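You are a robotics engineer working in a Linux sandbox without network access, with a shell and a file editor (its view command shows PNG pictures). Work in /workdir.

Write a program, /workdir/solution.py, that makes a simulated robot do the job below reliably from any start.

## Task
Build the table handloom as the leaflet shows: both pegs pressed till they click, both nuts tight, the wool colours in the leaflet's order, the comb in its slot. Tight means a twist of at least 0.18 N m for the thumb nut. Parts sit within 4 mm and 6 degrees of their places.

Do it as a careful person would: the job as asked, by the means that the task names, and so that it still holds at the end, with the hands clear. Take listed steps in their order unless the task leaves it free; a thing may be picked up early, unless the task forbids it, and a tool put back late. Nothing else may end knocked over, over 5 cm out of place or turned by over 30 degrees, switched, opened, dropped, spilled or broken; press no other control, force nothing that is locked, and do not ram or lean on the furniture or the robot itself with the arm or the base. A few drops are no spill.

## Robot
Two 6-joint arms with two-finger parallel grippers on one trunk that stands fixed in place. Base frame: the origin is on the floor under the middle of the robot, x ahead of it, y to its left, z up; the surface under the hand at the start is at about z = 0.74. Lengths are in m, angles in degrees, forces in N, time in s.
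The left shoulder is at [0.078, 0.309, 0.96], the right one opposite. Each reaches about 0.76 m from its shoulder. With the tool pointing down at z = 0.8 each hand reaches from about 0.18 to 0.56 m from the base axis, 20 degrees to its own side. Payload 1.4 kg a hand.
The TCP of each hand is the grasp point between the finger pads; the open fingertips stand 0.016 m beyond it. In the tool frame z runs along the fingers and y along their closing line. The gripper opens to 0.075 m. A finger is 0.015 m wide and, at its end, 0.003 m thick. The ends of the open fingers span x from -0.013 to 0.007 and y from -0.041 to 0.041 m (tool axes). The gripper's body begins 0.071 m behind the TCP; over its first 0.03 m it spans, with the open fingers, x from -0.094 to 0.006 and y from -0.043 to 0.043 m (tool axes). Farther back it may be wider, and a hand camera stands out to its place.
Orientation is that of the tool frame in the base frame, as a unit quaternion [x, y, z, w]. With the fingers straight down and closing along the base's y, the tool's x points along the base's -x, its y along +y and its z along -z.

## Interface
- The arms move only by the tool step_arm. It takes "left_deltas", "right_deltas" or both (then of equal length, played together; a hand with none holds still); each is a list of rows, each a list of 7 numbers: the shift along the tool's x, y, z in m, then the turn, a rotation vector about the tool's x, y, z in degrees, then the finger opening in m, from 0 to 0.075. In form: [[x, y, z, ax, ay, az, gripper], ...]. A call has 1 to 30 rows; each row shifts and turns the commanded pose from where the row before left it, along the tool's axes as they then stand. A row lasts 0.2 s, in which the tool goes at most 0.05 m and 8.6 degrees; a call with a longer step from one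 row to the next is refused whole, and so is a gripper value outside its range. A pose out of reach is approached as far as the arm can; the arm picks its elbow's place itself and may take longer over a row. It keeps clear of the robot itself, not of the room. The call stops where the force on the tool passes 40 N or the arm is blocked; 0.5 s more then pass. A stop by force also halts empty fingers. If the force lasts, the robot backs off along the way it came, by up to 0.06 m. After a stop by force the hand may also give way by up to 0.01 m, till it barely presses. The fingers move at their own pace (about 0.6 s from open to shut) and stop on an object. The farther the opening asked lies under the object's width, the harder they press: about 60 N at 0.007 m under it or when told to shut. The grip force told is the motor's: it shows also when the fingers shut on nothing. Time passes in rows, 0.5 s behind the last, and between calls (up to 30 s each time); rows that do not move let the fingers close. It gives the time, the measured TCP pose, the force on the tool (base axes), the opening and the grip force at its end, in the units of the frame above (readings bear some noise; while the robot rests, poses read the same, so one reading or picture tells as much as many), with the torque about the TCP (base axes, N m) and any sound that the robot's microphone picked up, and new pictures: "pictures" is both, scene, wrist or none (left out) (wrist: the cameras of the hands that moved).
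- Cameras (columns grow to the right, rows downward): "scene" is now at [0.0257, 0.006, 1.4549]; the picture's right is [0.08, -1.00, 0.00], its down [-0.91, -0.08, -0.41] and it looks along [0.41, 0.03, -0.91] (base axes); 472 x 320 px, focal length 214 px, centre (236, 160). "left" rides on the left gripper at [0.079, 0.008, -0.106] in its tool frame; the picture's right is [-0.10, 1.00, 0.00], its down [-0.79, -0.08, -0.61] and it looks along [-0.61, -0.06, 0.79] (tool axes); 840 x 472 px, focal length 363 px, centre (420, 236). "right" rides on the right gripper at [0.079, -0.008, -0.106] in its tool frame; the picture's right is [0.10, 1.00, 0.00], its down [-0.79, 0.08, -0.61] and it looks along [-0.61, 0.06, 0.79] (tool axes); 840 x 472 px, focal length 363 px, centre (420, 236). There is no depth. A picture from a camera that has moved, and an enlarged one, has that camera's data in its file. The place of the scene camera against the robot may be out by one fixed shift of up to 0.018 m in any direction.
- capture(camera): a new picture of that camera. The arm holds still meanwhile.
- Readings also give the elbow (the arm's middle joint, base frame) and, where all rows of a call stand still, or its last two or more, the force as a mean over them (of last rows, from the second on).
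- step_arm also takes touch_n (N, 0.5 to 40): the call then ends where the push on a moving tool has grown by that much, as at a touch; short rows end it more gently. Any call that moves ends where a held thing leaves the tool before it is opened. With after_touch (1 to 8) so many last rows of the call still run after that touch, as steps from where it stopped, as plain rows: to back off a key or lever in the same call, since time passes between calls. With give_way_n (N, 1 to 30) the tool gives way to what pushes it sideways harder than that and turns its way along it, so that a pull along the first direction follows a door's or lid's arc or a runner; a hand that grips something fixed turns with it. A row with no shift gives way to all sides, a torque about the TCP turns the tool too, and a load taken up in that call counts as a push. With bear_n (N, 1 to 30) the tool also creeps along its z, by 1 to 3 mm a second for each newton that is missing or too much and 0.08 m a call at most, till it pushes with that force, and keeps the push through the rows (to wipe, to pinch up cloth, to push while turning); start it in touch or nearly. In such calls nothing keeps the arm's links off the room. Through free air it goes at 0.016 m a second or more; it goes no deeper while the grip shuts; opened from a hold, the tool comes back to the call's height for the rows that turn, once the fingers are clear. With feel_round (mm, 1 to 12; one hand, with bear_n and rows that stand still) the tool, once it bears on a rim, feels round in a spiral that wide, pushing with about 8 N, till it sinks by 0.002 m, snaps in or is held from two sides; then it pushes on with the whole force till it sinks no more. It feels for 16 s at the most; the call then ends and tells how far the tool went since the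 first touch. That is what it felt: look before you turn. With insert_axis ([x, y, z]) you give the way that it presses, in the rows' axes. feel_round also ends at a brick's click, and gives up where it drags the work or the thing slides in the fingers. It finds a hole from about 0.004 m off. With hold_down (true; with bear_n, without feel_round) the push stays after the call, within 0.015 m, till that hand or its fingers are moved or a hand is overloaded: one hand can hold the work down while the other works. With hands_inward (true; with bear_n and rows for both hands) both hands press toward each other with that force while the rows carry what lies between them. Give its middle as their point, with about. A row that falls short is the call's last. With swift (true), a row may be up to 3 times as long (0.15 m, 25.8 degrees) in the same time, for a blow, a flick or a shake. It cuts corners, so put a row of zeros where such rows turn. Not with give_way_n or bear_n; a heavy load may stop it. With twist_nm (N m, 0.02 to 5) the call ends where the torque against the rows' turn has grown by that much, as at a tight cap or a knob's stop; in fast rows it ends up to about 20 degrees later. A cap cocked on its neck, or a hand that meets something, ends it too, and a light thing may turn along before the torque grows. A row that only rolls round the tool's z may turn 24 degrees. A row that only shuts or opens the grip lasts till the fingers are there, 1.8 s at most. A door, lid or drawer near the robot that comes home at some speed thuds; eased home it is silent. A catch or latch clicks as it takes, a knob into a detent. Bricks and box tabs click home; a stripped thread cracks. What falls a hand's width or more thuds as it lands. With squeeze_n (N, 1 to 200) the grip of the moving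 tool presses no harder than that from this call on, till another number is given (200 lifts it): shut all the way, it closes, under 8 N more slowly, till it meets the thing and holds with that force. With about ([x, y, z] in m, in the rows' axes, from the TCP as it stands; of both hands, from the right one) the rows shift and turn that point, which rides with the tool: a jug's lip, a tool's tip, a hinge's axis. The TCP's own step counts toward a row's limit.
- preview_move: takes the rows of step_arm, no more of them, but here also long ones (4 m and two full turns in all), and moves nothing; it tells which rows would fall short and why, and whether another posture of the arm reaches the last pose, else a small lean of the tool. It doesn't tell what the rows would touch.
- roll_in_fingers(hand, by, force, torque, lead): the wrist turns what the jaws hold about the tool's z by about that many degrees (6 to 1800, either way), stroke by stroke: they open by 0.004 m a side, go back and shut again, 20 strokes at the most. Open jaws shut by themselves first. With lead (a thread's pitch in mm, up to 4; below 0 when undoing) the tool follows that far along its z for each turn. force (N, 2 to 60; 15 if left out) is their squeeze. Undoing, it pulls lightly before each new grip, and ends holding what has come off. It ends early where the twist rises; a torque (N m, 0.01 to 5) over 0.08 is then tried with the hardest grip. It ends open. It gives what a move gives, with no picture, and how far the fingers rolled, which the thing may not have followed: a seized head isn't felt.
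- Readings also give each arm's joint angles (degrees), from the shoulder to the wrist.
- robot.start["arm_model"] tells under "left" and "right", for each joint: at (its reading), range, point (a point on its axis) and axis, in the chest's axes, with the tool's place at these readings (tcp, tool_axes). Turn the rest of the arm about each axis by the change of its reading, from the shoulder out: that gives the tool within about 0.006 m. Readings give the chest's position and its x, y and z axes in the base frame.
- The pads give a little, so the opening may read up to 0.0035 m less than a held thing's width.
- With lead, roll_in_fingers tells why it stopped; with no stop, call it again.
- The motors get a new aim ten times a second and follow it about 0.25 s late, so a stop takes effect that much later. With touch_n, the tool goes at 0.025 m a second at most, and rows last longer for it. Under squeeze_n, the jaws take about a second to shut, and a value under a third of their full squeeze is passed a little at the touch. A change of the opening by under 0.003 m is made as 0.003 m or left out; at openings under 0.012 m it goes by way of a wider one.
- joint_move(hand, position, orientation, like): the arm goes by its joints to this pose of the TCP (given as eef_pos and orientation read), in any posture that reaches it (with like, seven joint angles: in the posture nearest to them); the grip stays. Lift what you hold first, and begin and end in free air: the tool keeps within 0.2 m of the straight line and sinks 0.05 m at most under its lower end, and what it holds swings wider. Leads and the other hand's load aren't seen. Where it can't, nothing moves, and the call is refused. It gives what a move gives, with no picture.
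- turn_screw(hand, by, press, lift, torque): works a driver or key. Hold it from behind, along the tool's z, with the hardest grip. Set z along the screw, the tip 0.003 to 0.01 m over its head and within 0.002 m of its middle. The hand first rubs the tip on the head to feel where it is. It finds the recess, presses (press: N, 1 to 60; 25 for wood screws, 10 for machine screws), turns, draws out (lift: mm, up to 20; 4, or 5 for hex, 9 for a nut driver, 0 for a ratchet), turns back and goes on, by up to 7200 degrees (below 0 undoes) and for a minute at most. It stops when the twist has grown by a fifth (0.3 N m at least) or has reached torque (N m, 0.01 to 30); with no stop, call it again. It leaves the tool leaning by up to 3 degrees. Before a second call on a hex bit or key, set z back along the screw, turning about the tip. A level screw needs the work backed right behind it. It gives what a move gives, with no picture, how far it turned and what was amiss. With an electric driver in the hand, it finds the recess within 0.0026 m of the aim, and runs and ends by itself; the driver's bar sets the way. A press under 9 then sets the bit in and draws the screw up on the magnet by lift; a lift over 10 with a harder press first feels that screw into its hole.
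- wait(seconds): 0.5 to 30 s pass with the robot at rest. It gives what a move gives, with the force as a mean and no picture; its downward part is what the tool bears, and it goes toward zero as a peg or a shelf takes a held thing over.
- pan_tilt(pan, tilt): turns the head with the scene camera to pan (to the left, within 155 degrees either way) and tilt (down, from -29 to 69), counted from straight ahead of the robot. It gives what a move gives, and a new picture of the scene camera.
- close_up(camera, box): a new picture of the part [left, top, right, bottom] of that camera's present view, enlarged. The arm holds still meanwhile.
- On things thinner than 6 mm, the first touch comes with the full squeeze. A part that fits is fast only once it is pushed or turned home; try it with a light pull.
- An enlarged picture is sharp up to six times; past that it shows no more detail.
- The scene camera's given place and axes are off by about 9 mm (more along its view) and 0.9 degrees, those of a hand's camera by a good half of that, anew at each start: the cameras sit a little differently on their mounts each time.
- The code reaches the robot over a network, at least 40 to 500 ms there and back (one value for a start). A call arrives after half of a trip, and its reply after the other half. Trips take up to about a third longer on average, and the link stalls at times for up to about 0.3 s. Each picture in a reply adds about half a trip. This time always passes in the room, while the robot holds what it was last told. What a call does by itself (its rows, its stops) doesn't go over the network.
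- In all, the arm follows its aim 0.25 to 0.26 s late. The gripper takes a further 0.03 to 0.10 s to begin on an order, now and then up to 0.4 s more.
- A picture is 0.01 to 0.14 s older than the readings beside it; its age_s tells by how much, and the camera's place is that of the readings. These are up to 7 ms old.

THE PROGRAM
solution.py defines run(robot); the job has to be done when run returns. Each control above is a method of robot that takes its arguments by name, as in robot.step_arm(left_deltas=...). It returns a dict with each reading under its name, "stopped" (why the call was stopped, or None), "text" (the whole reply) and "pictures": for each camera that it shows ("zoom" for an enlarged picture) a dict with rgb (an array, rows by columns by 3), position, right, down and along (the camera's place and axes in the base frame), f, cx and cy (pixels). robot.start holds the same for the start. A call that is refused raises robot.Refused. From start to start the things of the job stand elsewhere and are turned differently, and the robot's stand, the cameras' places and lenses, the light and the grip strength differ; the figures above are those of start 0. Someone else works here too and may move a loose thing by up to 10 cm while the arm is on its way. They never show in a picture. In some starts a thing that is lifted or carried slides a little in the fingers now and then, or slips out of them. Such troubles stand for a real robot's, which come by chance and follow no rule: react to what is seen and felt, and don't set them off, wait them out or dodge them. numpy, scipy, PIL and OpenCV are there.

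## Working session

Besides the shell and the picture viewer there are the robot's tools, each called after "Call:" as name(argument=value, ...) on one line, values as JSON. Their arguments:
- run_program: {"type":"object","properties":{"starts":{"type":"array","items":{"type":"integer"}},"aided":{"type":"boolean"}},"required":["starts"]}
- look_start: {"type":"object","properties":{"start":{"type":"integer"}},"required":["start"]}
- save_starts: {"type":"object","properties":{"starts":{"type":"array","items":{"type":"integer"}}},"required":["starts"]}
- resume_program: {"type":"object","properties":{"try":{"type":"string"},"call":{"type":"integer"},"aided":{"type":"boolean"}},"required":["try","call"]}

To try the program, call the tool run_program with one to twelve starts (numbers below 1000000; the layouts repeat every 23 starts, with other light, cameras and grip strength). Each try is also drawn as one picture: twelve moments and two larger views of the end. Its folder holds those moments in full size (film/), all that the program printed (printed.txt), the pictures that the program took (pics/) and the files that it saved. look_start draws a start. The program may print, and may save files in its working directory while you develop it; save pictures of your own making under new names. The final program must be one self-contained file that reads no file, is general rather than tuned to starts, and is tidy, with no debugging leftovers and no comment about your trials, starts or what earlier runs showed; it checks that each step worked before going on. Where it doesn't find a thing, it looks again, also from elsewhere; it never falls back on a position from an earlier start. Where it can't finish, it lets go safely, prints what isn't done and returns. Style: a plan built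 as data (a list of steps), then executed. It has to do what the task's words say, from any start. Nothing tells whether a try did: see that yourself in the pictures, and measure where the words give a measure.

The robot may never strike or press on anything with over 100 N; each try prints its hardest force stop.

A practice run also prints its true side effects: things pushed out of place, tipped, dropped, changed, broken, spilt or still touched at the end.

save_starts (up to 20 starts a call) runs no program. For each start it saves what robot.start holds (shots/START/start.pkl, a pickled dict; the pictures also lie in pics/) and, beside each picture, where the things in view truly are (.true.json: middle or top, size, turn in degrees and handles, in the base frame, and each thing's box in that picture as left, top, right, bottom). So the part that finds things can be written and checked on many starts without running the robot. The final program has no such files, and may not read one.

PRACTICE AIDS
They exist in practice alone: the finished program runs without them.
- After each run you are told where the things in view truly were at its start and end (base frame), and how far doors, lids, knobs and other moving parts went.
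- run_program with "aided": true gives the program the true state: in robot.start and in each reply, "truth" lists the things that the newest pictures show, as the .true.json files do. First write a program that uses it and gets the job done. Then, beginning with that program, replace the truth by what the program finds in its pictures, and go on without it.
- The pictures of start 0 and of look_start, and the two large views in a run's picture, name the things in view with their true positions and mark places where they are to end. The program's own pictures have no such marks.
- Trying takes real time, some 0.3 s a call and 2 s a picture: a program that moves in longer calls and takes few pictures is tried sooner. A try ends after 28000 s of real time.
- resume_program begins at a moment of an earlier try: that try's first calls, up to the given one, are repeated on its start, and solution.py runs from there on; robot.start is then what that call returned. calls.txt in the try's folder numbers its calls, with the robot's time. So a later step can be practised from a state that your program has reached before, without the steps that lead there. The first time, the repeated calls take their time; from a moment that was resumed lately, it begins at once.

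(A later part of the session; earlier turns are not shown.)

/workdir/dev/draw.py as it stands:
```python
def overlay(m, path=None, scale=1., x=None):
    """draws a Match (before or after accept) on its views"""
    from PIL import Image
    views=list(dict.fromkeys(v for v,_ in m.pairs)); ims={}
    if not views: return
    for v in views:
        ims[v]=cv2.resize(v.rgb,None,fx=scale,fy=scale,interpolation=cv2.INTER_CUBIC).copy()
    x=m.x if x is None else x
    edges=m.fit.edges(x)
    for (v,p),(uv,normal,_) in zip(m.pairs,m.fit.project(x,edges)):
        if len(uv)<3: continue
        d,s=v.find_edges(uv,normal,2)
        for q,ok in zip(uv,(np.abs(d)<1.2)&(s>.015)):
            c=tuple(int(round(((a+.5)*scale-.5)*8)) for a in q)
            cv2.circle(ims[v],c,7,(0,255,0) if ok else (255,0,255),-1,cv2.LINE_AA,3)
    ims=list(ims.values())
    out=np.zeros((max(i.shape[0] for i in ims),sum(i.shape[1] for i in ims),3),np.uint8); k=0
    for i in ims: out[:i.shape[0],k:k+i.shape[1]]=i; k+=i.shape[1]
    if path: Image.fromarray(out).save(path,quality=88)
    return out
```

```bash
cd /workdir && cat src/75_fitter.py && cat dev/build.py
```

```text
# ---------------------------------------------------------------- steering parts home

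class Fitter(Hands):
    """Steers a held part into its place by sight: its own hand's camera, the other hand's and the head's."""

    def __init__(self, robot, kit):
        super().__init__(robot, kit)
        self.placed = {}    # the fitted parts, by the names of their places
        self.job = None     # the part that is on its way in, its goal and the name of its place
        self.focus = None   # the point that the cameras attend to

    def views(self, part):
        near = [arm for arm in self.arms if norm(arm.T[:3, 3] - self.focus) < .3]
        return [arm.lens.view(self.focus[None], .1) for arm in near] + [self.head.view(np.vstack([part.points, self.focus]))]

    def offset(self, part, goal):
        """Looks, and tells how far the part is from its goal."""
        match = self.look(self.views(part), part)
        if not match:
            raise Missing(part)
        counts, shares = np.transpose([match.share(p) for p in (self.base, *self.placed.values())])
        if counts @ shares < max(15, .5 * counts.sum()):
            raise Missing(self.base)
        return gap(goal(), part.T)

    def align(self, part, goal, way, within=.0006, tries=3):
        """Steers the held part to its goal, shifted by the way."""
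        for nth in range(tries + 1):
            e = self.offset(part, goal) - np.r_[way, 0, 0, 0]
            if nth == tries or norm(e[:2]) < 1.4 * within and abs(e[2]) < 3 * within and norm(e[3:]) < 20 * within:
                break
            self.check(part.carrier, part.carrier.settle(shift(*way) @ goal() @ inv(part.rel), within, 6, part.rel))
        if norm(e[:3]) > .006:
            raise Trouble(f'the {part.name} cannot be brought over its place')

    def enter(self, part, goal, rim, depth):
        """Lowers the held part by that depth past the rim. Where it lands on the rim, it is eased across to the hole."""
        arm, trim = part.carrier, np.zeros(6)
        self.check(arm, arm.follow([shift(z=rim - depth) @ goal() @ inv(part.rel)], .002, 1., free=False))
        for force in np.minimum(.6 * np.arange(1, 10), 3):
            e = self.offset(part, goal)
            if e[2] < rim - .6 * depth:
                return True
            if norm(e[:2]) > .005:
                break
            trim -= e * (1, 1, 0, .5, .5, .5)
            T = shift(z=e[2] - .002) @ goal()
            self.check(arm, arm.press(nudge(T, trim) @ inv(part.rel), T[:3, 3], -UP * force, .004))
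        self.check(arm, arm.follow([shift(z=rim + .008) @ goal() @ inv(part.rel)], .006, 2., free=False))
        return False

    def insert(self, part, goal, rim, depth=.005):
        self.align(part, goal, UP * (rim + .008), .0015, 1)
        for _ in range(4):
            self.align(part, goal, UP * (rim + .003))
            if self.enter(part, goal, rim, depth):
                return
        raise Trouble(f'the {part.name} does not go in')

    def work_in(self, part, goal, rim):
        """Lowers the held part on to a rim that is too close a fit to be steered past, and sways it there till it sinks."""
        arm, phase = part.carrier, np.arange(1, 25) * np.pi / 6
        sway = np.c_[1.4 * np.sin(phase), .8 * np.sin(phase / 2 + .5) * np.sin(phase / 4), -np.ones(24)] @ self.base.T[:3, :3].T
        self.check(arm, arm.follow([goal() @ inv(part.rel)], .004, 1., free=False))
        for force in (1.3, 1.8, 2.4, 2.8, 3.2, 3.2):
            height = self.offset(part, goal)[2]
            if height < rim / 2:
                break
            T = shift(z=min(height, rim) - .002) @ goal()
            self.check(arm, arm.press(T @ inv(part.rel), T[:3, 3], force * sway, .004))

    def lower(self, part, goal, forces, click=False, slack=.002):
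        """Brings the held part down to its goal, pressing with these forces in turn till it is there, or till it clicks.

        It may stay short of it by the slack, from where it slides home by itself.
        """
        arm = part.carrier
        self.check(arm, arm.follow([goal() @ inv(part.rel)], .004, 1., free=False))
        for force in forces:
            reply = arm.press(shift(z=gap(goal(), part.T)[2]) @ goal() @ inv(part.rel), part.T[:3, 3], -UP * force)
            self.check(arm, reply)
            clicked = click and re.search('heard.*(snap|click)', reply['text'])
            short = 0 if clicked else self.offset(part, goal)[2]
            if clicked or short < .0013 and not click:
                break
        self.check(arm, arm.follow([arm.T], .01, 2., free=False))
        if short > slack:
            raise Trouble(f'the {part.name} does not go home')

    def loose(self, kind, colour=None):
        """The part of that kind to be fitted next."""
        parts = [part for part in self.parts if part.kind == kind and not part.fitted and colour in (None, part.colour)]
        seen = [part for part in parts if part in self.known]
        if not seen:
            raise Missing(parts[0])
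        return min(seen, key=lambda part: (not part.carrier, norm(part.middle - self.base.middle)))

    @contextlib.contextmanager
    def placing(self, name, part, place, way, upright=1., focus=(0, 0, 0), drop=0.):
        """Fetches the part, carries it to the start of its way in and sets the other hand to watch.

        Yields the part's goal. Once the caller has seated it there, lets go; it may then slide down by the drop.
        """
        alike, way = ALIKE[part.kind], [shift(*self.base.T[:3, :3] @ w) for w in way]
        station = Station(self, part, [shift(z=drop) @ place() @ T for T in alike], way, .012, upright)
        turned = alike[self.fetch(part, station)]
        arm, goal = part.carrier, lambda: shift(z=drop) @ place() @ turned
        coming = [W @ goal() @ inv(part.rel) for W in [*way, SAME]]
        self.job = part, lambda: place() @ turned, name
        self.focus = apply(way[-1] @ shift(z=drop) @ place(), np.multiply(focus, (1, -arm.sign, 1)))
        self.travel(arm, shift(z=.005) @ coming[0])
        self.watch(self.other(arm), self.focus, (coming[-1] @ arm.lens.rel)[:3, 3], [coming[-1] @ shift(z=-BACK)] + coming)
        try:
            yield goal
        except Trouble:
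            offset = gap(goal(), part.T)[:2]
            nearest = np.argmin([norm(W[:2, 3] - offset) for W in way])
            arm.exit = [W @ goal() @ inv(part.rel) for W in way[nearest::-1]]
            raise
        part.put(self.base, shift(z=-drop) @ part.T, 1, 1)
        self.let_go(arm, part)
        if not self.confirm():
            raise Trouble(f'the {part.name} has not stayed in its place')

    def over_goal(self, part, goal, _):
        """Whether the part was last known to be where it may have come to sit at its goal."""
        return part in self.lost or norm(gap(goal(), part.T)[:2]) < .025

    def confirm(self):
        """Looks for the part of the job at its goal. If it sits there, it counts as fitted from now on."""
        part, goal, name = self.job
        rod = part.kind in ('beam', 'heddle')
        part.put(self.base, goal(), 1, (.6, 6 if rod else .6, .6))
        part.leeway = spread((1.5, 1.5, 5), (2, 15 if rod else 2, 1))
        if not self.look(self.views(part), part):
            part.lose()
            return False
        e = gap(goal(), part.T)
        if norm(e[:3]) > .0037 or norm(e[3:] - rod * (e[3:] @ part.T[:3, 1]) * part.T[:3, 1]) > .07:
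            return False
        part.put(self.base, part.T, *SETTLED.get(part.kind, (0, 0)))
        part.fitted, self.placed[name], self.job = True, part, None
        return True


"""usage: build.py [checkpoint.pkl] [extra dev files...]  -> solution.py"""
import glob,sys,base64,zlib
src=''.join(open(f).read() for f in sorted(glob.glob('/workdir/src/*.py')))
args=sys.argv[1:]
if args:
    ck=[a for a in args if a.endswith('.pkl')]
    src+='\nCHECKPOINT=%r\n'%(base64.b64encode(zlib.compress(open(ck[0],'rb').read())).decode() if ck else '')
    for f in ['/workdir/dev/draw.py','/workdir/dev/hooks.py']+[a for a in args if a.endswith('.py')]: src+='\n'+open(f).read()
open('/workdir/solution.py','w').write(src.rstrip()+'\n')
compile(src,'solution.py','exec')
```

```bash
cd /workdir && cat src/40_arm.py
```

```text
# ---------------------------------------------------------------- arms

def spin(axis, a):
    """Rotation matrices about one axis for an array of angles."""
    K, a = skew(np.eye(3)[axis]), np.asarray(a)[..., None, None]
    return np.eye(3) + np.sin(a) * K + (1 - np.cos(a)) * (K @ K)


def run_rows(robot, **arguments):
    """A call of step_arm in which a row that falls short counts as a stop."""
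    reply = robot.step_arm(**arguments)
    short = re.search('out of reach.*', reply['text'])
    return dict(reply, stopped=reply['stopped'] or short and short[0])


class Kinematics:
    """An arm's angles: swing, shoulder, elbow, wrist pitch, wrist yaw and roll."""

    AHEAD = np.array([[0, 0, 1], [0, 1, 0], [-1, 0, 0.]])   # the tool's axes with the hand level and pointing ahead

    def __init__(self, model, chest):
        point, axis = np.array(model['point']) + chest, np.array(model['axis'])
        tcp, tool = np.array(model['tcp']) + chest, np.array(model['tool_axes'])
        self.root = np.r_[point[0, :2], point[1, 2]]
        self.lead = norm(point[1] - self.root)
        self.upper, self.fore = norm(point[3] - point[1]), norm(point[4] - point[3])
        self.crook = np.radians(model['at'][3] - angle(point[3] - point[1], point[4] - point[3]))
        self.neck = norm(np.cross(point[5] - point[4], axis[5]))
        self.wrist = np.array([(point[6] - tcp) @ tool[0], 0, (point[5] - tcp) @ tool[2]])
        self.limits = np.radians(np.array(model['range'])[[0, 1, 3, 4, 5, 6]])
        self.limits[0] = np.sort(self.limits[0] * axis[0, 2])
        self.limits[4] -= np.pi / 2

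    def angles(self, T):
        """The angles for a stack of poses; not a number where a pose is out of reach."""
        T = np.asarray(T)
        W = T[..., :3, :3] @ self.wrist + T[..., :3, 3] - self.root
        swing = np.arctan2(W[..., 1], W[..., 0])
        R = spin(2, -swing) @ T[..., :3, :3] @ self.AHEAD.T
        dip, yaw = np.arctan2(-R[..., 2, 0], R[..., 0, 0]), np.arcsin(np.clip(R[..., 1, 0], -1, 1))
        roll = np.arctan2(-R[..., 1, 2], R[..., 1, 1])
        out = np.hypot(W[..., 0], W[..., 1]) - self.lead - self.neck * np.cos(dip)
        high = W[..., 2] + self.neck * np.sin(dip)
        c = (out ** 2 + high ** 2 - self.upper ** 2 - self.fore ** 2) / (2 * self.upper * self.fore)
        bend = np.arccos(np.where(np.abs(c) < 1, c, np.nan))
        shoulder = np.arctan2(out, high) - np.arctan2(self.fore * np.sin(bend), self.upper + self.fore * c)
        elbow = bend + self.crook
        return np.stack([swing, shoulder, elbow, dip + np.pi / 2 - shoulder - elbow, yaw, roll], -1)

    def chain(self, q):
        """The tool's pose, and a point on and the direction of each joint's axis."""
        S = rot(UP * q[0])
        ahead, side = S[:, 0], S[:, 1]
        lean = lambda a: ahead * np.sin(a) + UP * np.cos(a)
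        dip = q[1] + q[2] + q[3] - np.pi / 2
        shoulder = self.root + self.lead * ahead
        elbow = shoulder + self.upper * lean(q[1])
        neck = elbow + self.fore * lean(q[1] + q[2] - self.crook)
        wrist = neck + self.neck * lean(dip + np.pi / 2)
        R = S @ rot((0, dip, 0)) @ rot((0, 0, q[4])) @ rot((q[5], 0, 0)) @ self.AHEAD
        points = np.array([self.root, shoulder, elbow, neck, wrist, wrist])
        return pose(R, wrist - R @ self.wrist), points, np.array([UP, side, side, side, lean(dip), R[:, 2]])

    def strain(self, T):
        """How awkward poses are: nought well inside the joints' ranges, endless outside them."""
        q = self.angles(T)
        room = np.degrees(np.minimum(q - self.limits[:, 0], self.limits[:, 1] - q))
        room[..., 2] = np.minimum(room[..., 2], np.degrees(q[..., 2] - self.crook) - 20)
        cost = (np.clip(1 - room / (30, 25, 35, 16, 35, 25), 0, None) ** 2).sum(-1)
        return np.where((room > 4).all(-1), cost, np.inf)


class Arm(Node):
    """One arm: its moves, and a running estimate of how far its hand truly is from its readings."""

    # spreads of the joints' offsets, of a shift and turn of the whole arm, and of the part that changes as it moves
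    SPREAD = np.r_[np.radians([1, 1.2, 1.5, 2.5, 2.5, 2.5]), [.016] * 3, np.radians([1] * 3), [.0035] * 3, np.radians([.7] * 3)]
    STIFFNESS = np.array([70, 60, 60, 10, 10, 10])   # of the joints, in N m for each radian
    LIMB = Shape().box((-.04, .04), (-.04, .04), (-.13, .13), False)
    JOINT = Shape().box((-.04, .04), (-.04, .04), (-.04, .04), False)
    WRIST = Shape().box((-.04, .04), (-.04, .04), (-.04, .04), False).box((-.055, .02), (-.035, .035), (.04, .115), False)

    def __init__(self, robot, side):
        self.robot, self.side, self.sign = robot, side, 1 if side == 'left' else -1
        self.kin = Kinematics(robot.start['arm_model'][side], np.array(robot.start['chest position']))
        self.bias, self.cov = np.zeros(18), np.diag(self.SPREAD ** 2)
        self.read, self.shapes = None, {}
        self.held, self.grasped = None, 0.   # the part in the fingers, and their opening when they had shut on it
        self.exit = []                       # the poses to back out through, should the work in hand fail
        self.note(robot.start)
        self.opening, self.aim = min(self.width, .075), self.read
        self.lens = Lens(robot, side, robot.start['pictures'][side], self)
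        self.home = hand_pose(0, 0, (.19, self.sign * .53, .97))

    # What the arm knows of itself

    def note(self, reply):
        if self.side + '_eef_pos' not in reply:
            return
        read = pose(Rotation.from_quat(reply[self.side + '_orientation']).as_matrix(), reply[self.side + '_eef_pos'])
        if self.read is not None:
            keep = self.kept(read)
            fade = np.r_[np.ones(12), np.full(6, keep)]
            self.bias = self.bias * fade
            self.cov = self.cov * np.outer(fade, fade) + np.diag((1 - fade ** 2) * self.SPREAD ** 2)
        self.read, self.width = read, reply[self.side + '_gripper_width']
        self.force, self.torque = (np.array(reply[self.side + key]) for key in ('_ft_force', '_torque'))

    def kept(self, read):
        e = gap(self.read, read)
        return np.exp(-norm(e[:3]) / .15 - norm(e[3:]) / 1.)

    def basis(self, read):
        """How the hand's error at these readings follows from the bias."""
        q = self.kin.angles(read)
        _, points, axes = self.kin.chain(np.nan_to_num(q, nan=.5))
        joints = np.vstack([np.cross(axes, read[:3, 3] - points).T, axes.T])
        whole = np.eye(6)
        whole[:3, 3:] = -skew(read[:3, 3] - (.45, 0, .85))
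        return np.hstack([joints, whole, np.eye(6)])

    @property
    def rel(self):
        """Where the hand is believed to be."""
        return nudge(self.read, self.basis(self.read) @ self.bias)

    @property
    def holding(self):
        return self.width > min(self.grasped - .004, .012)

    def reading_for(self, T):
        read = T
        for _ in range(2):
            read = nudge(T, -self.basis(read) @ (self.bias * np.r_[np.ones(12), np.full(6, self.kept(read))]))
        return read

    def doubt(self):
        """A square root of the covariance of the hand's pose."""
        B = self.basis(self.read)
        return np.linalg.cholesky(B @ self.cov @ B.T + np.diag([.0012 ** 2] * 3 + [.003 ** 2] * 3))

    def learn(self, root, x, cov):
        """Takes in that the hand was seen off by root @ x, with that covariance of x."""
        B = self.basis(self.read)
        self.cov[12:, 12:] += np.diag([.0012 ** 2] * 3 + [.003 ** 2] * 3)
        prior = root @ root.T
        gain = self.cov @ B.T @ np.linalg.inv(prior)
        self.bias = self.bias + gain @ root @ x
        self.cov = self.cov - gain @ (prior - root @ cov @ root.T) @ gain.T

    def strain(self, T):
        """How awkward true poses of the hand are."""
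        error = self.basis(self.read) @ (self.bias * np.r_[np.ones(12), np.zeros(6)])
        read = np.array(T)
        read[..., :3, :3] = rot(-error[3:]) @ read[..., :3, :3]
        read[..., :3, 3] -= error[:3]
        return self.kin.strain(read)

    def gripper(self, width=None, camera=True):
        key = round(self.width if width is None else width, 3), camera
        if key not in self.shapes:
            self.shapes[key] = gripper_shape(*key)
        return self.shapes[key]

    def limbs(self, T):
        """Boxes round the upper arm, the forearm and the wrist."""
        q = self.kin.angles(T)
        if np.isnan(q).any():
            return []
        _, p, axes = self.kin.chain(q)
        out = []
        for a, b in ((p[1], p[2]), (p[2], p[3])):
            z = unit(b - a)
            out.append((self.LIMB, pose(np.c_[np.cross(axes[1], z), axes[1], z], (a + b) / 2)))
        R = np.c_[np.cross(axes[3], axes[4]), axes[3], axes[4]]
        return out + [(self.JOINT, pose(R, p[3])), (self.WRIST, pose(R, p[4]))]

    # Moves

    def row(self, A, B):
        D = inv(A) @ B
        return [float(v) for v in (*D[:3, 3], *np.degrees(rotvec(D[:3, :3])), self.opening)]

    def barred(self, poses):
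        """The readings that the robot would fall short of on its way through these true poses."""
        reads = [self.reading_for(T) for T in poses[::len(poses) // -30][::-1]]
        reply = self.robot.preview_move(**{self.side + '_deltas': list(map(self.row, [self.aim] + reads, reads))})
        short = re.search(r'fall short: row (\d+)', reply['text'])
        return [reads[int(short[1]) - 1]] if short else []

    def rows(self, reads, step=.035, degrees=7.):
        """The rows that take the command through these readings."""
        out = []
        for target in reads:
            for T in between(self.aim, target, step, degrees):
                out.append(self.row(self.aim, T))
                self.aim = T
        return out

    def still(self, count=1):
        return [[0.] * 6 + [float(self.opening)]] * count

    def send(self, rows, free=False, **options):
        for i in range(0, len(rows), 30):
            reply = run_rows(self.robot, **{self.side + '_deltas': rows[i:i + 30]}, **options)
            if reply['stopped']:
                break
        self.after(reply, free)
        return reply

    def after(self, reply, free=False):
        """Takes in a reply. The aim is where the hand would rest if nothing touched it."""
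        self.note(reply)
        e = gap(self.aim, self.read)
        self.aim = self.read if reply['stopped'] else nudge(self.aim, e * (.6 if norm(e[:3]) < .004 else .9) * free)

    def follow(self, poses, step=.035, degrees=7., free=True, **options):
        """Moves the hand through these true poses."""
        return self.send(self.rows([self.reading_for(T) for T in poses], step, degrees), free, **options)

    def settle(self, T, within=.001, tries=4, point=SAME):
        """Brings the hand to T, making up for what it trails behind its command. What counts is a point that it carries."""
        for _ in range(tries):
            reply = self.follow([T], .012, 3.)
            e = gap(self.T @ point, T @ point)
            if reply['stopped'] or norm(e[:2]) < within and abs(e[2]) < 2.5 * within:
                break
        return reply

    def pressing(self, T, point, force):
        """The command with which the hand, held at T by what it touches, presses at that point with that force and no twist."""
        read = self.reading_for(T)
        q = self.kin.angles(read)
        rest, points, axes = self.kin.chain(q)
        pushed = self.kin.chain(q + np.cross(axes, point - T[:3, 3] + read[:3, 3] - points) @ force / self.STIFFNESS)[0]
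        return read if np.isnan(q).any() else nudge(read, gap(rest, pushed))

    def press(self, T, point, forces, step=.008):
        """Presses with a force, or with several in turn."""
        return self.send(self.rows([self.pressing(T, point, force) for force in np.reshape(forces, (-1, 3))], step, 2.) + self.still(2))

    def grip(self, opening, **options):
        self.opening = opening
        return self.send(self.still(3), **options)
```

```bash
cd /workdir && cat src/80_builder.py src/90_plan.py
```

```text
# ---------------------------------------------------------------- the steps

class Builder(Fitter):
    """The steps of the job. A side is 1 for left and -1 for right."""

    def know_hands(self):
        for arm in self.arms:
            self.know_hand(arm)
        if self.lost:
            self.search()

    # The base

    def parking(self):
        """A pose for the base on bare cloth, square to the robot and near enough for both hands to work from above."""
        survey, base, step = self.survey, self.base, .003
        grid, back = survey.grid(step, TABLE), inv(self.base.T)
        under = base.shape.hides(apply(back, grid.reshape(-1, 3) + UP * .001), (back @ self.head.T)[:3, 3], .008)
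        free = cv2.medianBlur((survey.cloth(grid) | under.reshape(grid.shape[:2])).astype(np.uint8), 5)
        nearest = min(part.middle[0] for part in self.known)
        for margin in (.025, .012, .004):
            size = (2 * (np.array([.078 + .012, .132 + margin]) / step).astype(int) + 1)
            spots = grid[(cv2.erode(free, np.ones(size, np.uint8), borderValue=0) > 0) & (grid[..., 0] > max(nearest, .375))]
            if len(spots) and spots[:, 0].min() < .47:
                return shift(*spots[np.argmin(spots[:, 0] + .4 * np.abs(spots[:, 1]))])
        raise Trouble('there is no room for the base within reach')

    def pin_grips(self, end):
        """Grips on the base's two pins that both hands can keep on its way to that pose."""
        grips = []
        for arm in self.arms:
            stations = [Station(self, self.base, [T], [], self.PLAY, .3) for T in (self.base.T, end)]
            pin = Grips.at([((PEG_X, arm.sign * PEG_Y, .048), ROUND, .0078, 0)]).off_floor(self.base.T, TABLE + DECK)
            skin = arm.gripper(.03).skin
            pin = pin[np.flatnonzero((arm.sign * (pin.G[:, 1] @ np.c_[skin, np.ones(len(skin))].T)).min(1) > .015)]
            grips.append(stations[1].best(arm, pin, stations[0], 4.)[1])
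        return grips

    def both(self, paths):
        """Moves both hands at once, through as many poses each."""
        reply = run_rows(self.robot, **{arm.side + '_deltas': arm.rows([arm.reading_for(T) for T in path], .05, 8.5)
                                        for arm, path in zip(self.arms, paths)})
        for arm in self.arms:
            arm.after(reply)
        for arm in self.arms:
            self.check(arm, reply)

    def slide_base(self, goal):
        """With a hand on each pin, slides the base to the goal, and eases off again."""
        base = self.base
        holds, aim = [inv(base.T) @ arm.T for arm in self.arms], base.T
        for _ in range(3):
            way = gap(base.T, goal) * (1, 1, 0, 0, 0, 1)
            if norm(way[:2]) > .004 or abs(way[5]) > .02:
                path = between(aim, nudge(aim, way), .012, 2)[:30]
                self.both([[T @ G for T in path] for G in holds])
                left, right = (apply(arm.T @ inv(G), (PEG_X, arm.sign * PEG_Y, 0)) for arm, G in zip(self.arms, holds))
                x, y, _ = left - right
                base.lay(shift(*(left + right)[:2] / 2, TABLE) @ turn('z', np.degrees(np.arctan2(-x, y))) @ shift(-PEG_X), 3, 2)
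                aim = path[-1]
        self.both([[nudge(aim @ G, gap(aim @ G, arm.T) * k) for k in (.3, .6, .9)] for arm, G in zip(self.arms, holds)])

    def draw_base(self):
        """Brings the base to where both hands reach all of the loom."""
        base, goal = self.base, self.parking()
        for _ in range(5):
            way = gap(base.T, goal) * (1, 1, 0, 0, 0, 1)
            if norm(way[:2]) < .015 and abs(way[5]) < .09:
                return
            for share in (1, .6, .3):
                end = nudge(base.T, way * share)
                grips = self.pin_grips(end)
                if all(grips):
                    break
            else:
                raise Trouble('the base cannot be reached')
            for arm, grip in zip(self.arms, grips):
                self.reach(arm, base, grip)
                self.pinch(arm, base, grip, 30)
            self.slide_base(end)
            for arm in self.arms:
                self.let_go(arm, base)
            if not self.look([arm.lens.view() for arm in self.arms], base):
                raise Missing(base)
            base.lay(base.T, 1, .7)
        raise Trouble('the base does not come along')

    # The parts

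    def span(self, point):
        """The pose of something that reaches from this point of one upright to that of the other."""
        left, right = (apply(self.placed['upright', side].T, point) for side in (1, -1))
        y = unit(left - right)
        x = unit(np.cross(y, UP))
        return pose(np.c_[x, y, np.cross(x, y)], (left + right) / 2)

    def stand_upright(self, side):
        part, place = self.loose('upright'), lambda: self.base.T @ shift(POST_X, side * POST_Y, FOOT)
        with self.placing(('upright', side), part, place, [(0, 0, .045)]) as goal:
            self.insert(part, goal, DECK - FOOT)
            self.lower(part, goal, (2, 4, 7))

    def press_peg(self, side):
        part, place = self.loose('peg'), lambda: self.base.T @ shift(PEG_X, side * PEG_Y, DECK)
        with self.placing(('peg', side), part, place, [(0, 0, .035)], upright=10) as goal:
            self.insert(part, goal, .018)
            self.lower(part, goal, (4, 8, 14, 20, 28), click=True, slack=.0013)

    def hang_rod(self, kind, level):
        part, place = self.loose(kind), lambda: self.span((SEAT_X, 0, SEATS[level] + .005))
        way = np.array([(-.045, 0, .05), (-.033, 0, .02), (0, 0, .02)])
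        with self.placing(('rod', level), part, place, way, focus=(0, .1, 0)) as goal:
            self.align(part, goal, self.base.T[:3, :3] @ way[0], .0015, 2)
            for w in way[1:] @ self.base.T[:3, :3].T:
                self.check(part.carrier, part.carrier.follow([shift(*w) @ goal() @ inv(part.rel)], .008, 2.))
                self.align(part, goal, w, .0009)
            self.lower(part, goal, (1, 2, 3))

    def lay_rail(self):
        part, place = self.loose('rail'), lambda: self.span((0, 0, POST))
        with self.placing(('rail', 0), part, place, [(0, 0, .043)], focus=(0, POST_Y, 0)) as goal:
            self.insert(part, goal, STUD)
            self.lower(part, goal, (2, 4, 7))

    def nut_seat(self, side):
        return self.placed['upright', side].T @ shift(z=POST + RAIL)

    def set_nut(self, side):
        part, place = self.loose('nut'), lambda: self.nut_seat(side) @ shift(z=THREAD)
        with self.placing(('nut', side), part, place, [(0, 0, .022)]) as goal:
            self.insert(part, goal, STUD - RAIL - THREAD, .004)
            self.lower(part, goal, (1, 2, 4))

    def set_bobbin(self, colour, pin):
        part, rail = self.loose('bobbin', colour), self.placed['rail', 0]
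        place = lambda: rail.T @ shift(0, PIN_Y[pin] * np.sign(rail.rel[1, 1]), RAIL)
        with self.placing(('bobbin', pin), part, place, [(0, 0, .032)], drop=.01) as goal:
            self.insert(part, goal, .016)
            self.lower(part, goal, (.5, 1.5, 3), slack=.009)

    def slot_comb(self):
        part, place = self.loose('comb'), lambda: self.base.T @ shift(SLOT_X, 0, DECK - SLOT)
        with self.placing(('comb', 0), part, place, [(0, 0, SLOT + .018)]) as goal:
            self.insert(part, goal, SLOT)
            self.work_in(part, goal, SPINE)
            self.lower(part, goal, (1.5, 3, 6))

    # Turning a nut

    def nut_grip(self, arm, nut, seat):
        """A grip from which the hand can turn the nut, and by how many degrees."""
        grips = Grips.at([((0, 0, .019), ROUND, .0292, 0)], [(.002, 0)])
        for stroke in (96, 64, 40):
            way = [shift(z=THREAD) @ seat @ turn('z', -a) @ inv(seat) for a in np.linspace(0, stroke, 4)]
            grip = Station(self, nut, [seat], way, .012, 12).best(arm, grips, limit=4.)[1]
            if grip:
                return grip.G[0], stroke
        raise Trouble('the nut cannot be reached')

    def wring(self, arm, hand):
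        """Turns the snug nut on with a hard grip, little by little, and tells whether its twist has become high enough."""
        idle, twists = arm.torque[2], [0.]
        arm.grip(0., squeeze_n=60)
        for degrees in range(3, 52, 3):
            arm.send(arm.rows([arm.reading_for(hand(degrees))], .02, 1.5) + arm.still(2))
            twists.append(arm.torque[2] - idle)
            if min(twists[-2:]) > 2 * TIGHT:
                break
        arm.follow([arm.T], free=False)
        return sorted(twists)[-2] > 1.6 * TIGHT

    def tighten_nut(self, side):
        """Runs the nut down its stud stroke by stroke, then tightens it."""
        nut, arm, seat = self.placed['nut', side], self.arms[side < 0], lambda: self.nut_seat(side)
        G, stroke = self.nut_grip(arm, nut, seat())
        hand = lambda degrees: seat() @ shift(z=height) @ turn('z', -degrees) @ G
        height, angles, snug = gap(seat(), nut.T)[2], np.arange(8, stroke + 1, 8), False
        self.focus, arm.opening = seat()[:3, 3], .041
        self.travel(self.other(arm), self.other(arm).home)
        self.travel(arm, hand(0) @ shift(z=-BACK))
        nut.put(self.base, nut.T, (.4, .4, 1), (.4, .4, 0))
        self.offset(nut, seat)
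        arm.settle(hand(0) @ shift(z=-BACK / 2), .001, 3)
        arm.exit = [hand(0) @ shift(z=-BACK)]
        for nth in range(int(360 / stroke * 10)):
            self.check(arm, arm.settle(hand(0), .001, 2))
            if snug or nth % 3 == 0:
                height = max(self.offset(nut, seat)[2], 0)
                arm.settle(hand(0), .001, 2)
            if snug and height < .4 * THREAD and self.wring(arm, hand):
                nut.put(self.base, nut.T, 0, 0)
                return self.let_go(arm, nut)
            # till the thread has caught, the nut is pressed down lightly as it turns
            pushes = 3 * (height > THREAD - .0006) * np.sin(np.pi * angles / stroke) ** 2
            path = [arm.pressing(hand(a), nut.T[:3, 3], -UP * push) for a, push in zip(angles, pushes)]
            if not snug:
                arm.opening = 0.
                snug = bool(arm.send(arm.still(2) + arm.rows(path, .02, 8.5) + arm.still(), squeeze_n=20, twist_nm=.15)['stopped'])
                height = max(height - PITCH * stroke / 360, 0)
            else:
                snug = False
            turned = angle((inv(seat()) @ arm.T @ inv(G))[:3, 0], X)
            arm.opening = .041
            arm.send(arm.still() + arm.rows([arm.reading_for(hand(a)) for a in [*angles[angles < turned][::-1], 0]], .02, 8.5))
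        raise Trouble('the nut does not come tight')

    # After a trouble, and at the end

    def still_holds(self, arm):
        """Whether the part is in the fingers. If it has moved in them, it is sought anew, and if it cannot be made out, put down."""
        part = arm.held
        leeway = part.leeway
        for factor in (1, 2, 3.5):
            part.leeway = leeway * factor
            seen = self.look([arm.lens.view(), self.head.view(part.points, .04)], part)
            part.leeway = leeway
            if seen:
                return True
        return False

    def free_hand(self, arm):
        """Draws the hand back from where it was working, with its part if it still has that."""
        part = arm.held
        if part:
            arm.send(arm.still(4))
        if part and not arm.holding:
            arm.held, arm.grasped = None, 0.
            part.lose()
        elif arm.grasped and not part:
            self.let_go(arm, self.base)
        if not arm.held and arm.opening == 0:
            arm.grip(min(arm.width + .012, .075))
        arm.follow([arm.T] + arm.exit, .008, 3., free=False)
        arm.exit = []

    def recover(self, trouble):
        """Frees the hands and finds out anew where things are, so that the step can be tried again."""
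        self.troubles += 1
        if self.job and not self.over_goal(*self.job):
            self.job = None
        for arm in self.arms:
            self.free_hand(arm)
        missed = getattr(trouble, 'part', None)
        for arm in self.arms:
            if arm.held and missed is not self.base and self.still_holds(arm):
                return self.travel(self.other(arm), self.other(arm).home)
            if arm.held:
                self.put_away(arm.held)
        if self.base.rel is None or self.job and self.confirm():
            return
        if missed and missed is not self.base and not missed.fitted:
            missed.lose()
        self.job = None
        self.search()

    def inspect(self):
        """With the hands clear, looks whether all parts are still in their places."""
        for arm in self.arms:
            self.travel(arm, arm.home)
        match = self.match([self.head.view(np.vstack([part.points for part in self.placed.values()]))])
        for part in self.placed.values():
            if match.misses(part, .3):
                raise Trouble(f'the {part.name} has left its place')

    def stand_down(self):
        """Puts down what the hands hold, and takes them out of the way."""
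        for arm in self.arms:
                self.free_hand(arm)
                if arm.held:
                    self.put_away(arm.held)
        for arm in self.arms:
                if not arm.held:
                    self.travel(arm, arm.home)

    def carry_out(self, step, *arguments):
        """Does one step of the plan, trying again after a trouble."""
        count = len(self.placed)
        for tries_left in range(TRIES, 0, -1):
            try:
                return getattr(self, step)(*arguments)
            except Exception as trouble:
                if tries_left == 1:
                    raise
                    self.recover(trouble)
            if len(self.placed) > count:
                return


# ---------------------------------------------------------------- the plan

LEFT, RIGHT = 1, -1
WOOLS = ['red', 'blue', 'cream', 'green', 'yellow', 'black']   # the leaflet's order, from left to right
TRIES = 8

# The parts, in the order in which they are looked for: what is most easily told from the rest comes first.
KIT = [('base',), ('heddle',), *[('bobbin', colour) for colour in ('red', 'blue', 'green', 'yellow', 'black', 'cream')],
       *[(kind,) for kind in ('beam', 'beam', 'rail', 'upright', 'upright', 'comb', 'nut', 'nut', 'peg', 'peg')]]

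PLAN = [
    ('take_stock',), ('know_hands',), ('draw_base',),
    ('stand_upright', LEFT), ('stand_upright', RIGHT),
    ('press_peg', LEFT), ('press_peg', RIGHT),
    ('hang_rod', 'beam', 0), ('hang_rod', 'heddle', 1), ('hang_rod', 'beam', 2),
    ('lay_rail',),
    ('set_nut', RIGHT), ('tighten_nut', RIGHT), ('set_nut', LEFT), ('tighten_nut', LEFT),
    *[('set_bobbin', colour, pin) for pin, colour in enumerate(WOOLS)],
    ('slot_comb',),
    ('inspect',),
]


def run(robot):
    builder = Builder(robot, KIT)
    for nth, step in enumerate(PLAN):
        try:
            builder.carry_out(*step)
        except Exception as trouble:
            builder.stand_down()
            print(f'Stopped: {trouble}. Not done:', *(' '.join(map(str, rest)) + ';' for rest in PLAN[nth:]))
            return
    print('The loom is built.')
```

```bash
cd /workdir && cat src/70_hands.py
```

```text
# ---------------------------------------------------------------- handling

class Hands(Bench):
    """Takes parts up, passes them from hand to hand and lets them go."""

    PLAY = .02   # how much wider than a part the fingers open to go round it

    def __init__(self, robot, kit):
        super().__init__(robot, kit)
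        self.grips = {kind: Grips.at(pinches) for kind, pinches in PINCHES.items()}
        self.doubted = set()   # the parts that have been missed in passing
        self.troubles = 0

    def opening(self, arm, part, width, T, play):
        """The opening with which the fingers, going to or from T, keep clearest both of the part and of all else."""
        other = self.other(arm)
        obstacles = Obstacles(self.fixtures(part) + [(other.gripper(), other.T)])
        room = lambda w: obstacles.clearance([(arm.gripper(w), T @ shift(z=-back)) for back in (0, BACK)])
        return float(max(np.minimum(width + np.linspace(play, .007, 5), .075), key=lambda w: min((w - width) / 2, room(w) + .002)))

    def reach(self, arm, part, grip):
        """Brings the open fingers round the part, looking on the way whether it and its neighbours are still there."""
        G, other = grip.G[0], self.other(arm)
        arm.opening = self.opening(arm, part, grip.widths[0], part.T @ G, self.PLAY)
        self.travel(arm, part.T @ G @ shift(z=-BACK))
        planned = part.T
        for back in (BACK, BACK / 2):
            arm.settle(part.T @ G @ shift(z=-back), .002, 2)
            views = [a.lens.view() for a in ([arm, other] if part.carrier else [arm])]
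            match = self.look(views + ([self.head.view(part.points, .05)] if back == BACK else []), part)
            if not match:
                raise Missing(part)
            if norm(gap(planned, part.T)[:3]) > .015:
                raise Trouble(f'the {part.name} has been moved')
            for near in set(self.known) - self.doubted - {part}:
                if not near.fitted and match.misses(near, .35, arm.lens):
                    self.doubted.add(near)
                    raise Missing(near)
        arm.settle(part.T @ G @ shift(z=-BACK / 2), .0015, 2)
        goal = part.T @ G
        arm.exit = [goal @ shift(z=-BACK)]
        self.check(arm, arm.follow([goal], .008, 3., free=False))
        if norm(gap(arm.T, goal)[:3]) > .006:
            raise Trouble(f'the fingers do not go round the {part.name}')
        arm.settle(goal, .0015, 2)

    def pinch(self, arm, part, grip, force=60):
        """Shuts the fingers, and makes sure that they have met the part."""
        opening = arm.opening
        arm.grip(0., squeeze_n=force)
        if abs(arm.width - grip.widths[0] + .001) > .004:
            arm.grip(opening)
            raise Trouble(f'the fingers have not got the {part.name}')
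        arm.grasped, arm.exit = arm.width, []

    def take(self, arm, part, grip):
        """Grips the part, which then rides with the hand, centred and squared by the fingers."""
        try:
            self.reach(arm, part, grip)
            self.pinch(arm, part, grip)
        except Trouble as trouble:
            part.failed += [] if isinstance(trouble, Missing) else [grip]
            raise
        rel = inv(arm.T) @ part.T
        point, across = apply(rel, grip.points[0]), rel[:3, :3] @ grip.G[0, :3, 1]
        rel = nudge(rel, np.r_[-point * Y, np.cross(across, Y)], point)
        part.put(arm, arm.T @ rel, (1.5, .4, 1.5), (.8, 2, .8), point * (1, 0, 1))
        part.leeway = np.c_[spread((5, 0, 5), (0, 10, 0), rel[:3, 3] - point * (1, 0, 1)), part.lengthwise(.012)]
        arm.held, part.grip = part, grip

    def pick(self, arm, part, grip):
        part.sources.append(part.foot)
        self.take(arm, part, grip)
        self.check(arm, arm.follow([shift(z=BACK) @ arm.T], .012))
        if not self.look([arm.lens.view()], part):
            raise Missing(part)

    def let_go(self, arm, part):
        """Opens the fingers as far as there is room, and draws the hand back along them."""
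        arm.held, arm.grasped, arm.exit, T = None, 0., [], arm.T
        arm.grip(self.opening(arm, part, arm.width + .001, T, .028))
        self.check(arm, arm.follow([T @ shift(z=-BACK)], .012))

    @staticmethod
    def present_grip(part):
        return Grips([inv(part.rel)], part.grip.points, part.grip.widths, [0])

    def meeting(self, giver, grip, part, offers, space):
        """The best of the offered grips for the other hand to take the part over by: cost, grip and the part's pose.

        The two hands' fingers stay that much space apart.
        """
        taker, rng, best = self.other(giver), np.random.default_rng(self.troubles), (np.inf, None, None)
        first = Obstacles([(giver.gripper(min(grip.widths[0] + play, .075)), grip.G[0] @ shift(z=-back))
                           for play, back in ((0, 0), (self.PLAY, 0), (self.PLAY, BACK))])
        hands = np.tile(SAME, (5000, 1, 1))
        hands[:, :3, :3] = Rotation.random(len(hands), rng).as_matrix()
        hands[:, :3, 3] = rng.uniform((self.edge + .06, -.16, .86), (.54, .16, 1.12), (len(hands), 3))
        strain = giver.strain(hands) + giver.strain(hands @ shift(z=-BACK))
        poses, strain = hands[strain < 1] @ inv(grip.G[0]), (strain + 4 * (hands[:, 2, 3] - .86))[strain < 1]
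        fixtures = Obstacles(self.fixtures(part))
        for cost, offer in offers:
            G, width = offer.G[0], min(offer.widths[0] + self.PLAY, .075)
            if cost >= best[0]:
                break
            if first.clearance([(taker.gripper(width), G @ shift(z=-back)) for back in (0, BACK)], .01, space) < space:
                continue
            total = cost + (strain + taker.strain(poses @ G) + taker.strain(poses @ G @ shift(z=-BACK))) / 2
            for i in np.argsort(total)[:25]:
                if total[i] >= best[0]:
                    break
                a, b = poses[i] @ grip.G[0], poses[i] @ G
                one, two = [(giver.gripper(.075), a)] + giver.limbs(a)[1:], [(taker.gripper(width), b)] + taker.limbs(b)[1:]
                low = min(apply(T, shape.skin)[:, 2].min() for shape, T in one + two)
                if low > TABLE + .06 and min(fixtures.clearance(one + two + [(part.shape, poses[i])], least=.025),
                                             Obstacles(one[1:]).clearance(two), Obstacles(two[1:]).clearance(one)) > .025:
                    best = total[i], offer, poses[i]
        return best

    def offers(self, arm, part, station):
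        """Grips with which this arm could bring the part to the station, the best first."""
        found = itertools.islice(station.ranked(arm, self.grips[part.kind].shunning(part.failed)), 150)
        return sorted(((cost + crowding, grip) for cost, crowding, grip, _ in found), key=lambda f: f[0])

    def hand_over(self, part, station, limit):
        """Passes the part to the other hand, and tells whether there was a way to that costs less than the limit."""
        giver = part.carrier
        taker = self.other(giver)
        offers = self.offers(taker, part, station)
        cost, grip, T = min((self.meeting(giver, self.present_grip(part), part, [(cost + extra, grip) for cost, grip in offers], space)
                             for space, extra in ((.007, 0), (.003, 1))), key=lambda found: found[0])
        if cost < limit:
            self.travel(giver, T @ inv(part.rel))
            self.take(taker, part, grip)
            self.let_go(giver, part)
            if not self.look([arm.lens.view() for arm in self.arms], part):
                raise Missing(part)
        return cost < limit

    def first_grip(self, part, T, station, passing=False, play=PLAY, grips=None):
        """Cost, arm and grip for picking the part up at T, so that it gets to the station in that hand or by passing it on."""
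        source = Station(self, part, [T], [shift(z=BACK)], play)
        grips = (grips or self.grips[part.kind]).shunning(part.failed).off_floor(T, apply(T, part.shape.skin)[:, 2].min())
        best = np.inf, None, None
        for arm in self.arms:
            cost, grip, _ = station.best(arm, grips, source, best[0])
            if grip:
                best = cost, arm, grip
        for arm in self.arms if passing and best[0] > 2.5 else []:
            offers = self.offers(self.other(arm), part, station)
            for cost, crowding, grip, _ in itertools.islice(source.ranked(arm, grips), 25):
                if offers and 1.5 + cost + crowding + offers[0][0] < best[0]:
                    cost += 1.5 + crowding + self.meeting(arm, grip, part, offers, .004 if part.kind in SMALL else .008)[0]
                    if cost < best[0]:
                        best = cost, arm, grip
        return best

    # Setting parts down on the way

    def deck_spots(self):
        return apply(self.base.T, [(-.056, y, DECK) for y in (-.046, .046)])

    def table_spots(self, part):
        """Where the part has lain before, and places near it where the cloth is bare."""
        grid, size = self.survey.grid(.01, TABLE), int(200 * part.shape.radius) + 3
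        bare = cv2.erode(self.survey.cloth(grid).astype(np.uint8), np.ones((size, size), np.uint8), borderValue=0) > 0
        spots = grid[::4, ::4][(bare & (grid[..., 0] > self.edge + .06))[::4, ::4]]
        return [*part.sources[::-1], *spots[np.argsort(np.linalg.norm(spots - part.middle, axis=1))[:14:2]]]

    def lying(self, part, spots, ways=None):
        """The free poses in which the part can be laid on these spots, in so many of the ways that it may lie."""
        poses = []
        for R, period in RESTS[part.kind][1][:ways]:
            x, y, _ = apply(R, part.shape.middle)
            rest = shift(-x, -y, -apply(R, part.shape.skin)[:, 2].min()) @ R
            poses += [shift(*spot) @ T @ rest for spot in spots for T in (SPUN[::2] if period else [SAME])]
        others = Obstacles(self.fixtures(part, self.base))
        return [T for T in poses if others.clearance([(part.shape, T)], .01, .008) > .008]

    def halt(self, part, poses):
        """A station for setting the part down in one of these poses."""
        return Station(self, part, np.reshape([T @ U for T in poses for U in ALIKE[part.kind][::2]], (-1, 4, 4)), [shift(z=.03)], .012)

    def set_down(self, part, station):
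        """Puts the held part down at the station, and tells whether the hand could reach there."""
        arm = part.carrier
        _, grip, k = station.best(arm, self.present_grip(part))
        if grip:
            T = station.poses[k]
            self.travel(arm, shift(z=.03) @ T @ inv(part.rel))
            self.look([arm.lens.view()])
            arm.settle(shift(z=.01) @ T @ inv(part.rel), .0015, 3)
            self.check(arm, arm.follow([shift(z=-.002) @ T @ inv(part.rel)], .004, 2., free=False))
            part.lay(shift(*part.T[:2, 3] - T[:2, 3]) @ T, 3, 3)
            self.let_go(arm, part)
        return bool(grip)

    def put_away(self, part):
        if not any(self.set_down(part, self.halt(part, self.lying(part, self.table_spots(part), ways))) for ways in (1, None)):
            raise Trouble(f'the {part.name} cannot be put down')

    # Getting a part to its station

    def first_move(self, part, T, station):
        """Cost, arm, grip and halt for picking the part up at T. A small part may be stood on the base, to be taken anew."""
        move = *self.first_grip(part, T, station, part.kind not in SMALL), None
        if part.kind in SMALL and move[0] > 3.5 and not self.stands_on_deck(part, T):
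            deck = self.halt(part, self.lying(part, self.deck_spots(), 1))
            move = min(move, (*self.first_grip(part, T, deck), deck), key=lambda m: m[0])
        return move

    def stands_on_deck(self, part, T):
        return any((T @ U)[2, 2] > .9 and norm((T @ U)[:3, 3] - spot) < .015 for U in ALIKE[part.kind] for spot in self.deck_spots())

    def turning_move(self, part, station):
        """The like for a part that lies the wrong way or in a tight place: its halt is to lay it where there is a move from."""
        grips = Grips.at(PINCHES[part.kind] + ENDS.get(part.kind, []))
        first = lambda poses: self.first_grip(part, part.T, self.halt(part, poses), play=.009, grips=grips)
        for spot in [part.foot, *self.table_spots(part), *self.deck_spots()[:2 * (part.kind in SMALL)]]:
            useful = (T for T in self.lying(part, [spot]) if first([T])[0] < 4 and self.first_move(part, T, station)[0] < 5)
            poses = list(itertools.islice(useful, 3))
            if poses:
                return *first(poses), self.halt(part, poses)
        return np.inf, None, None, None

    def best_move(self, part, station):
        """The first move for a lying part; the more roundabout ways are tried only where the plain ones are poor."""
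        moves, small = [self.first_move(part, part.T, station)], part.kind in SMALL
        if small and moves[0][0] > 4:
            moves.append((*self.first_grip(part, part.T, station, True), None))
        if all(move[0] > (5 if small else 9) for move in moves):
            moves.append(self.turning_move(part, station))
        return min(moves, key=lambda move: move[0])

    def fetch(self, part, station):
        """Gets the part into a hand that can bring it to the station, and tells in which of the poses there."""
        for _ in range(5):
            halt = None
            if not part.carrier:
                _, arm, grip, halt = self.best_move(part, station)
                if not grip:
                    break
                self.pick(arm, part, grip)
            cost, _, k = station.best(part.carrier, self.present_grip(part))
            if cost > 4 and (halt and self.set_down(part, halt) or self.hand_over(part, station, cost - 1.5)):
                continue
            if cost < np.inf:
                return k
            self.put_away(part)
        raise Trouble(f'no hand can bring the {part.name} to its place')
```

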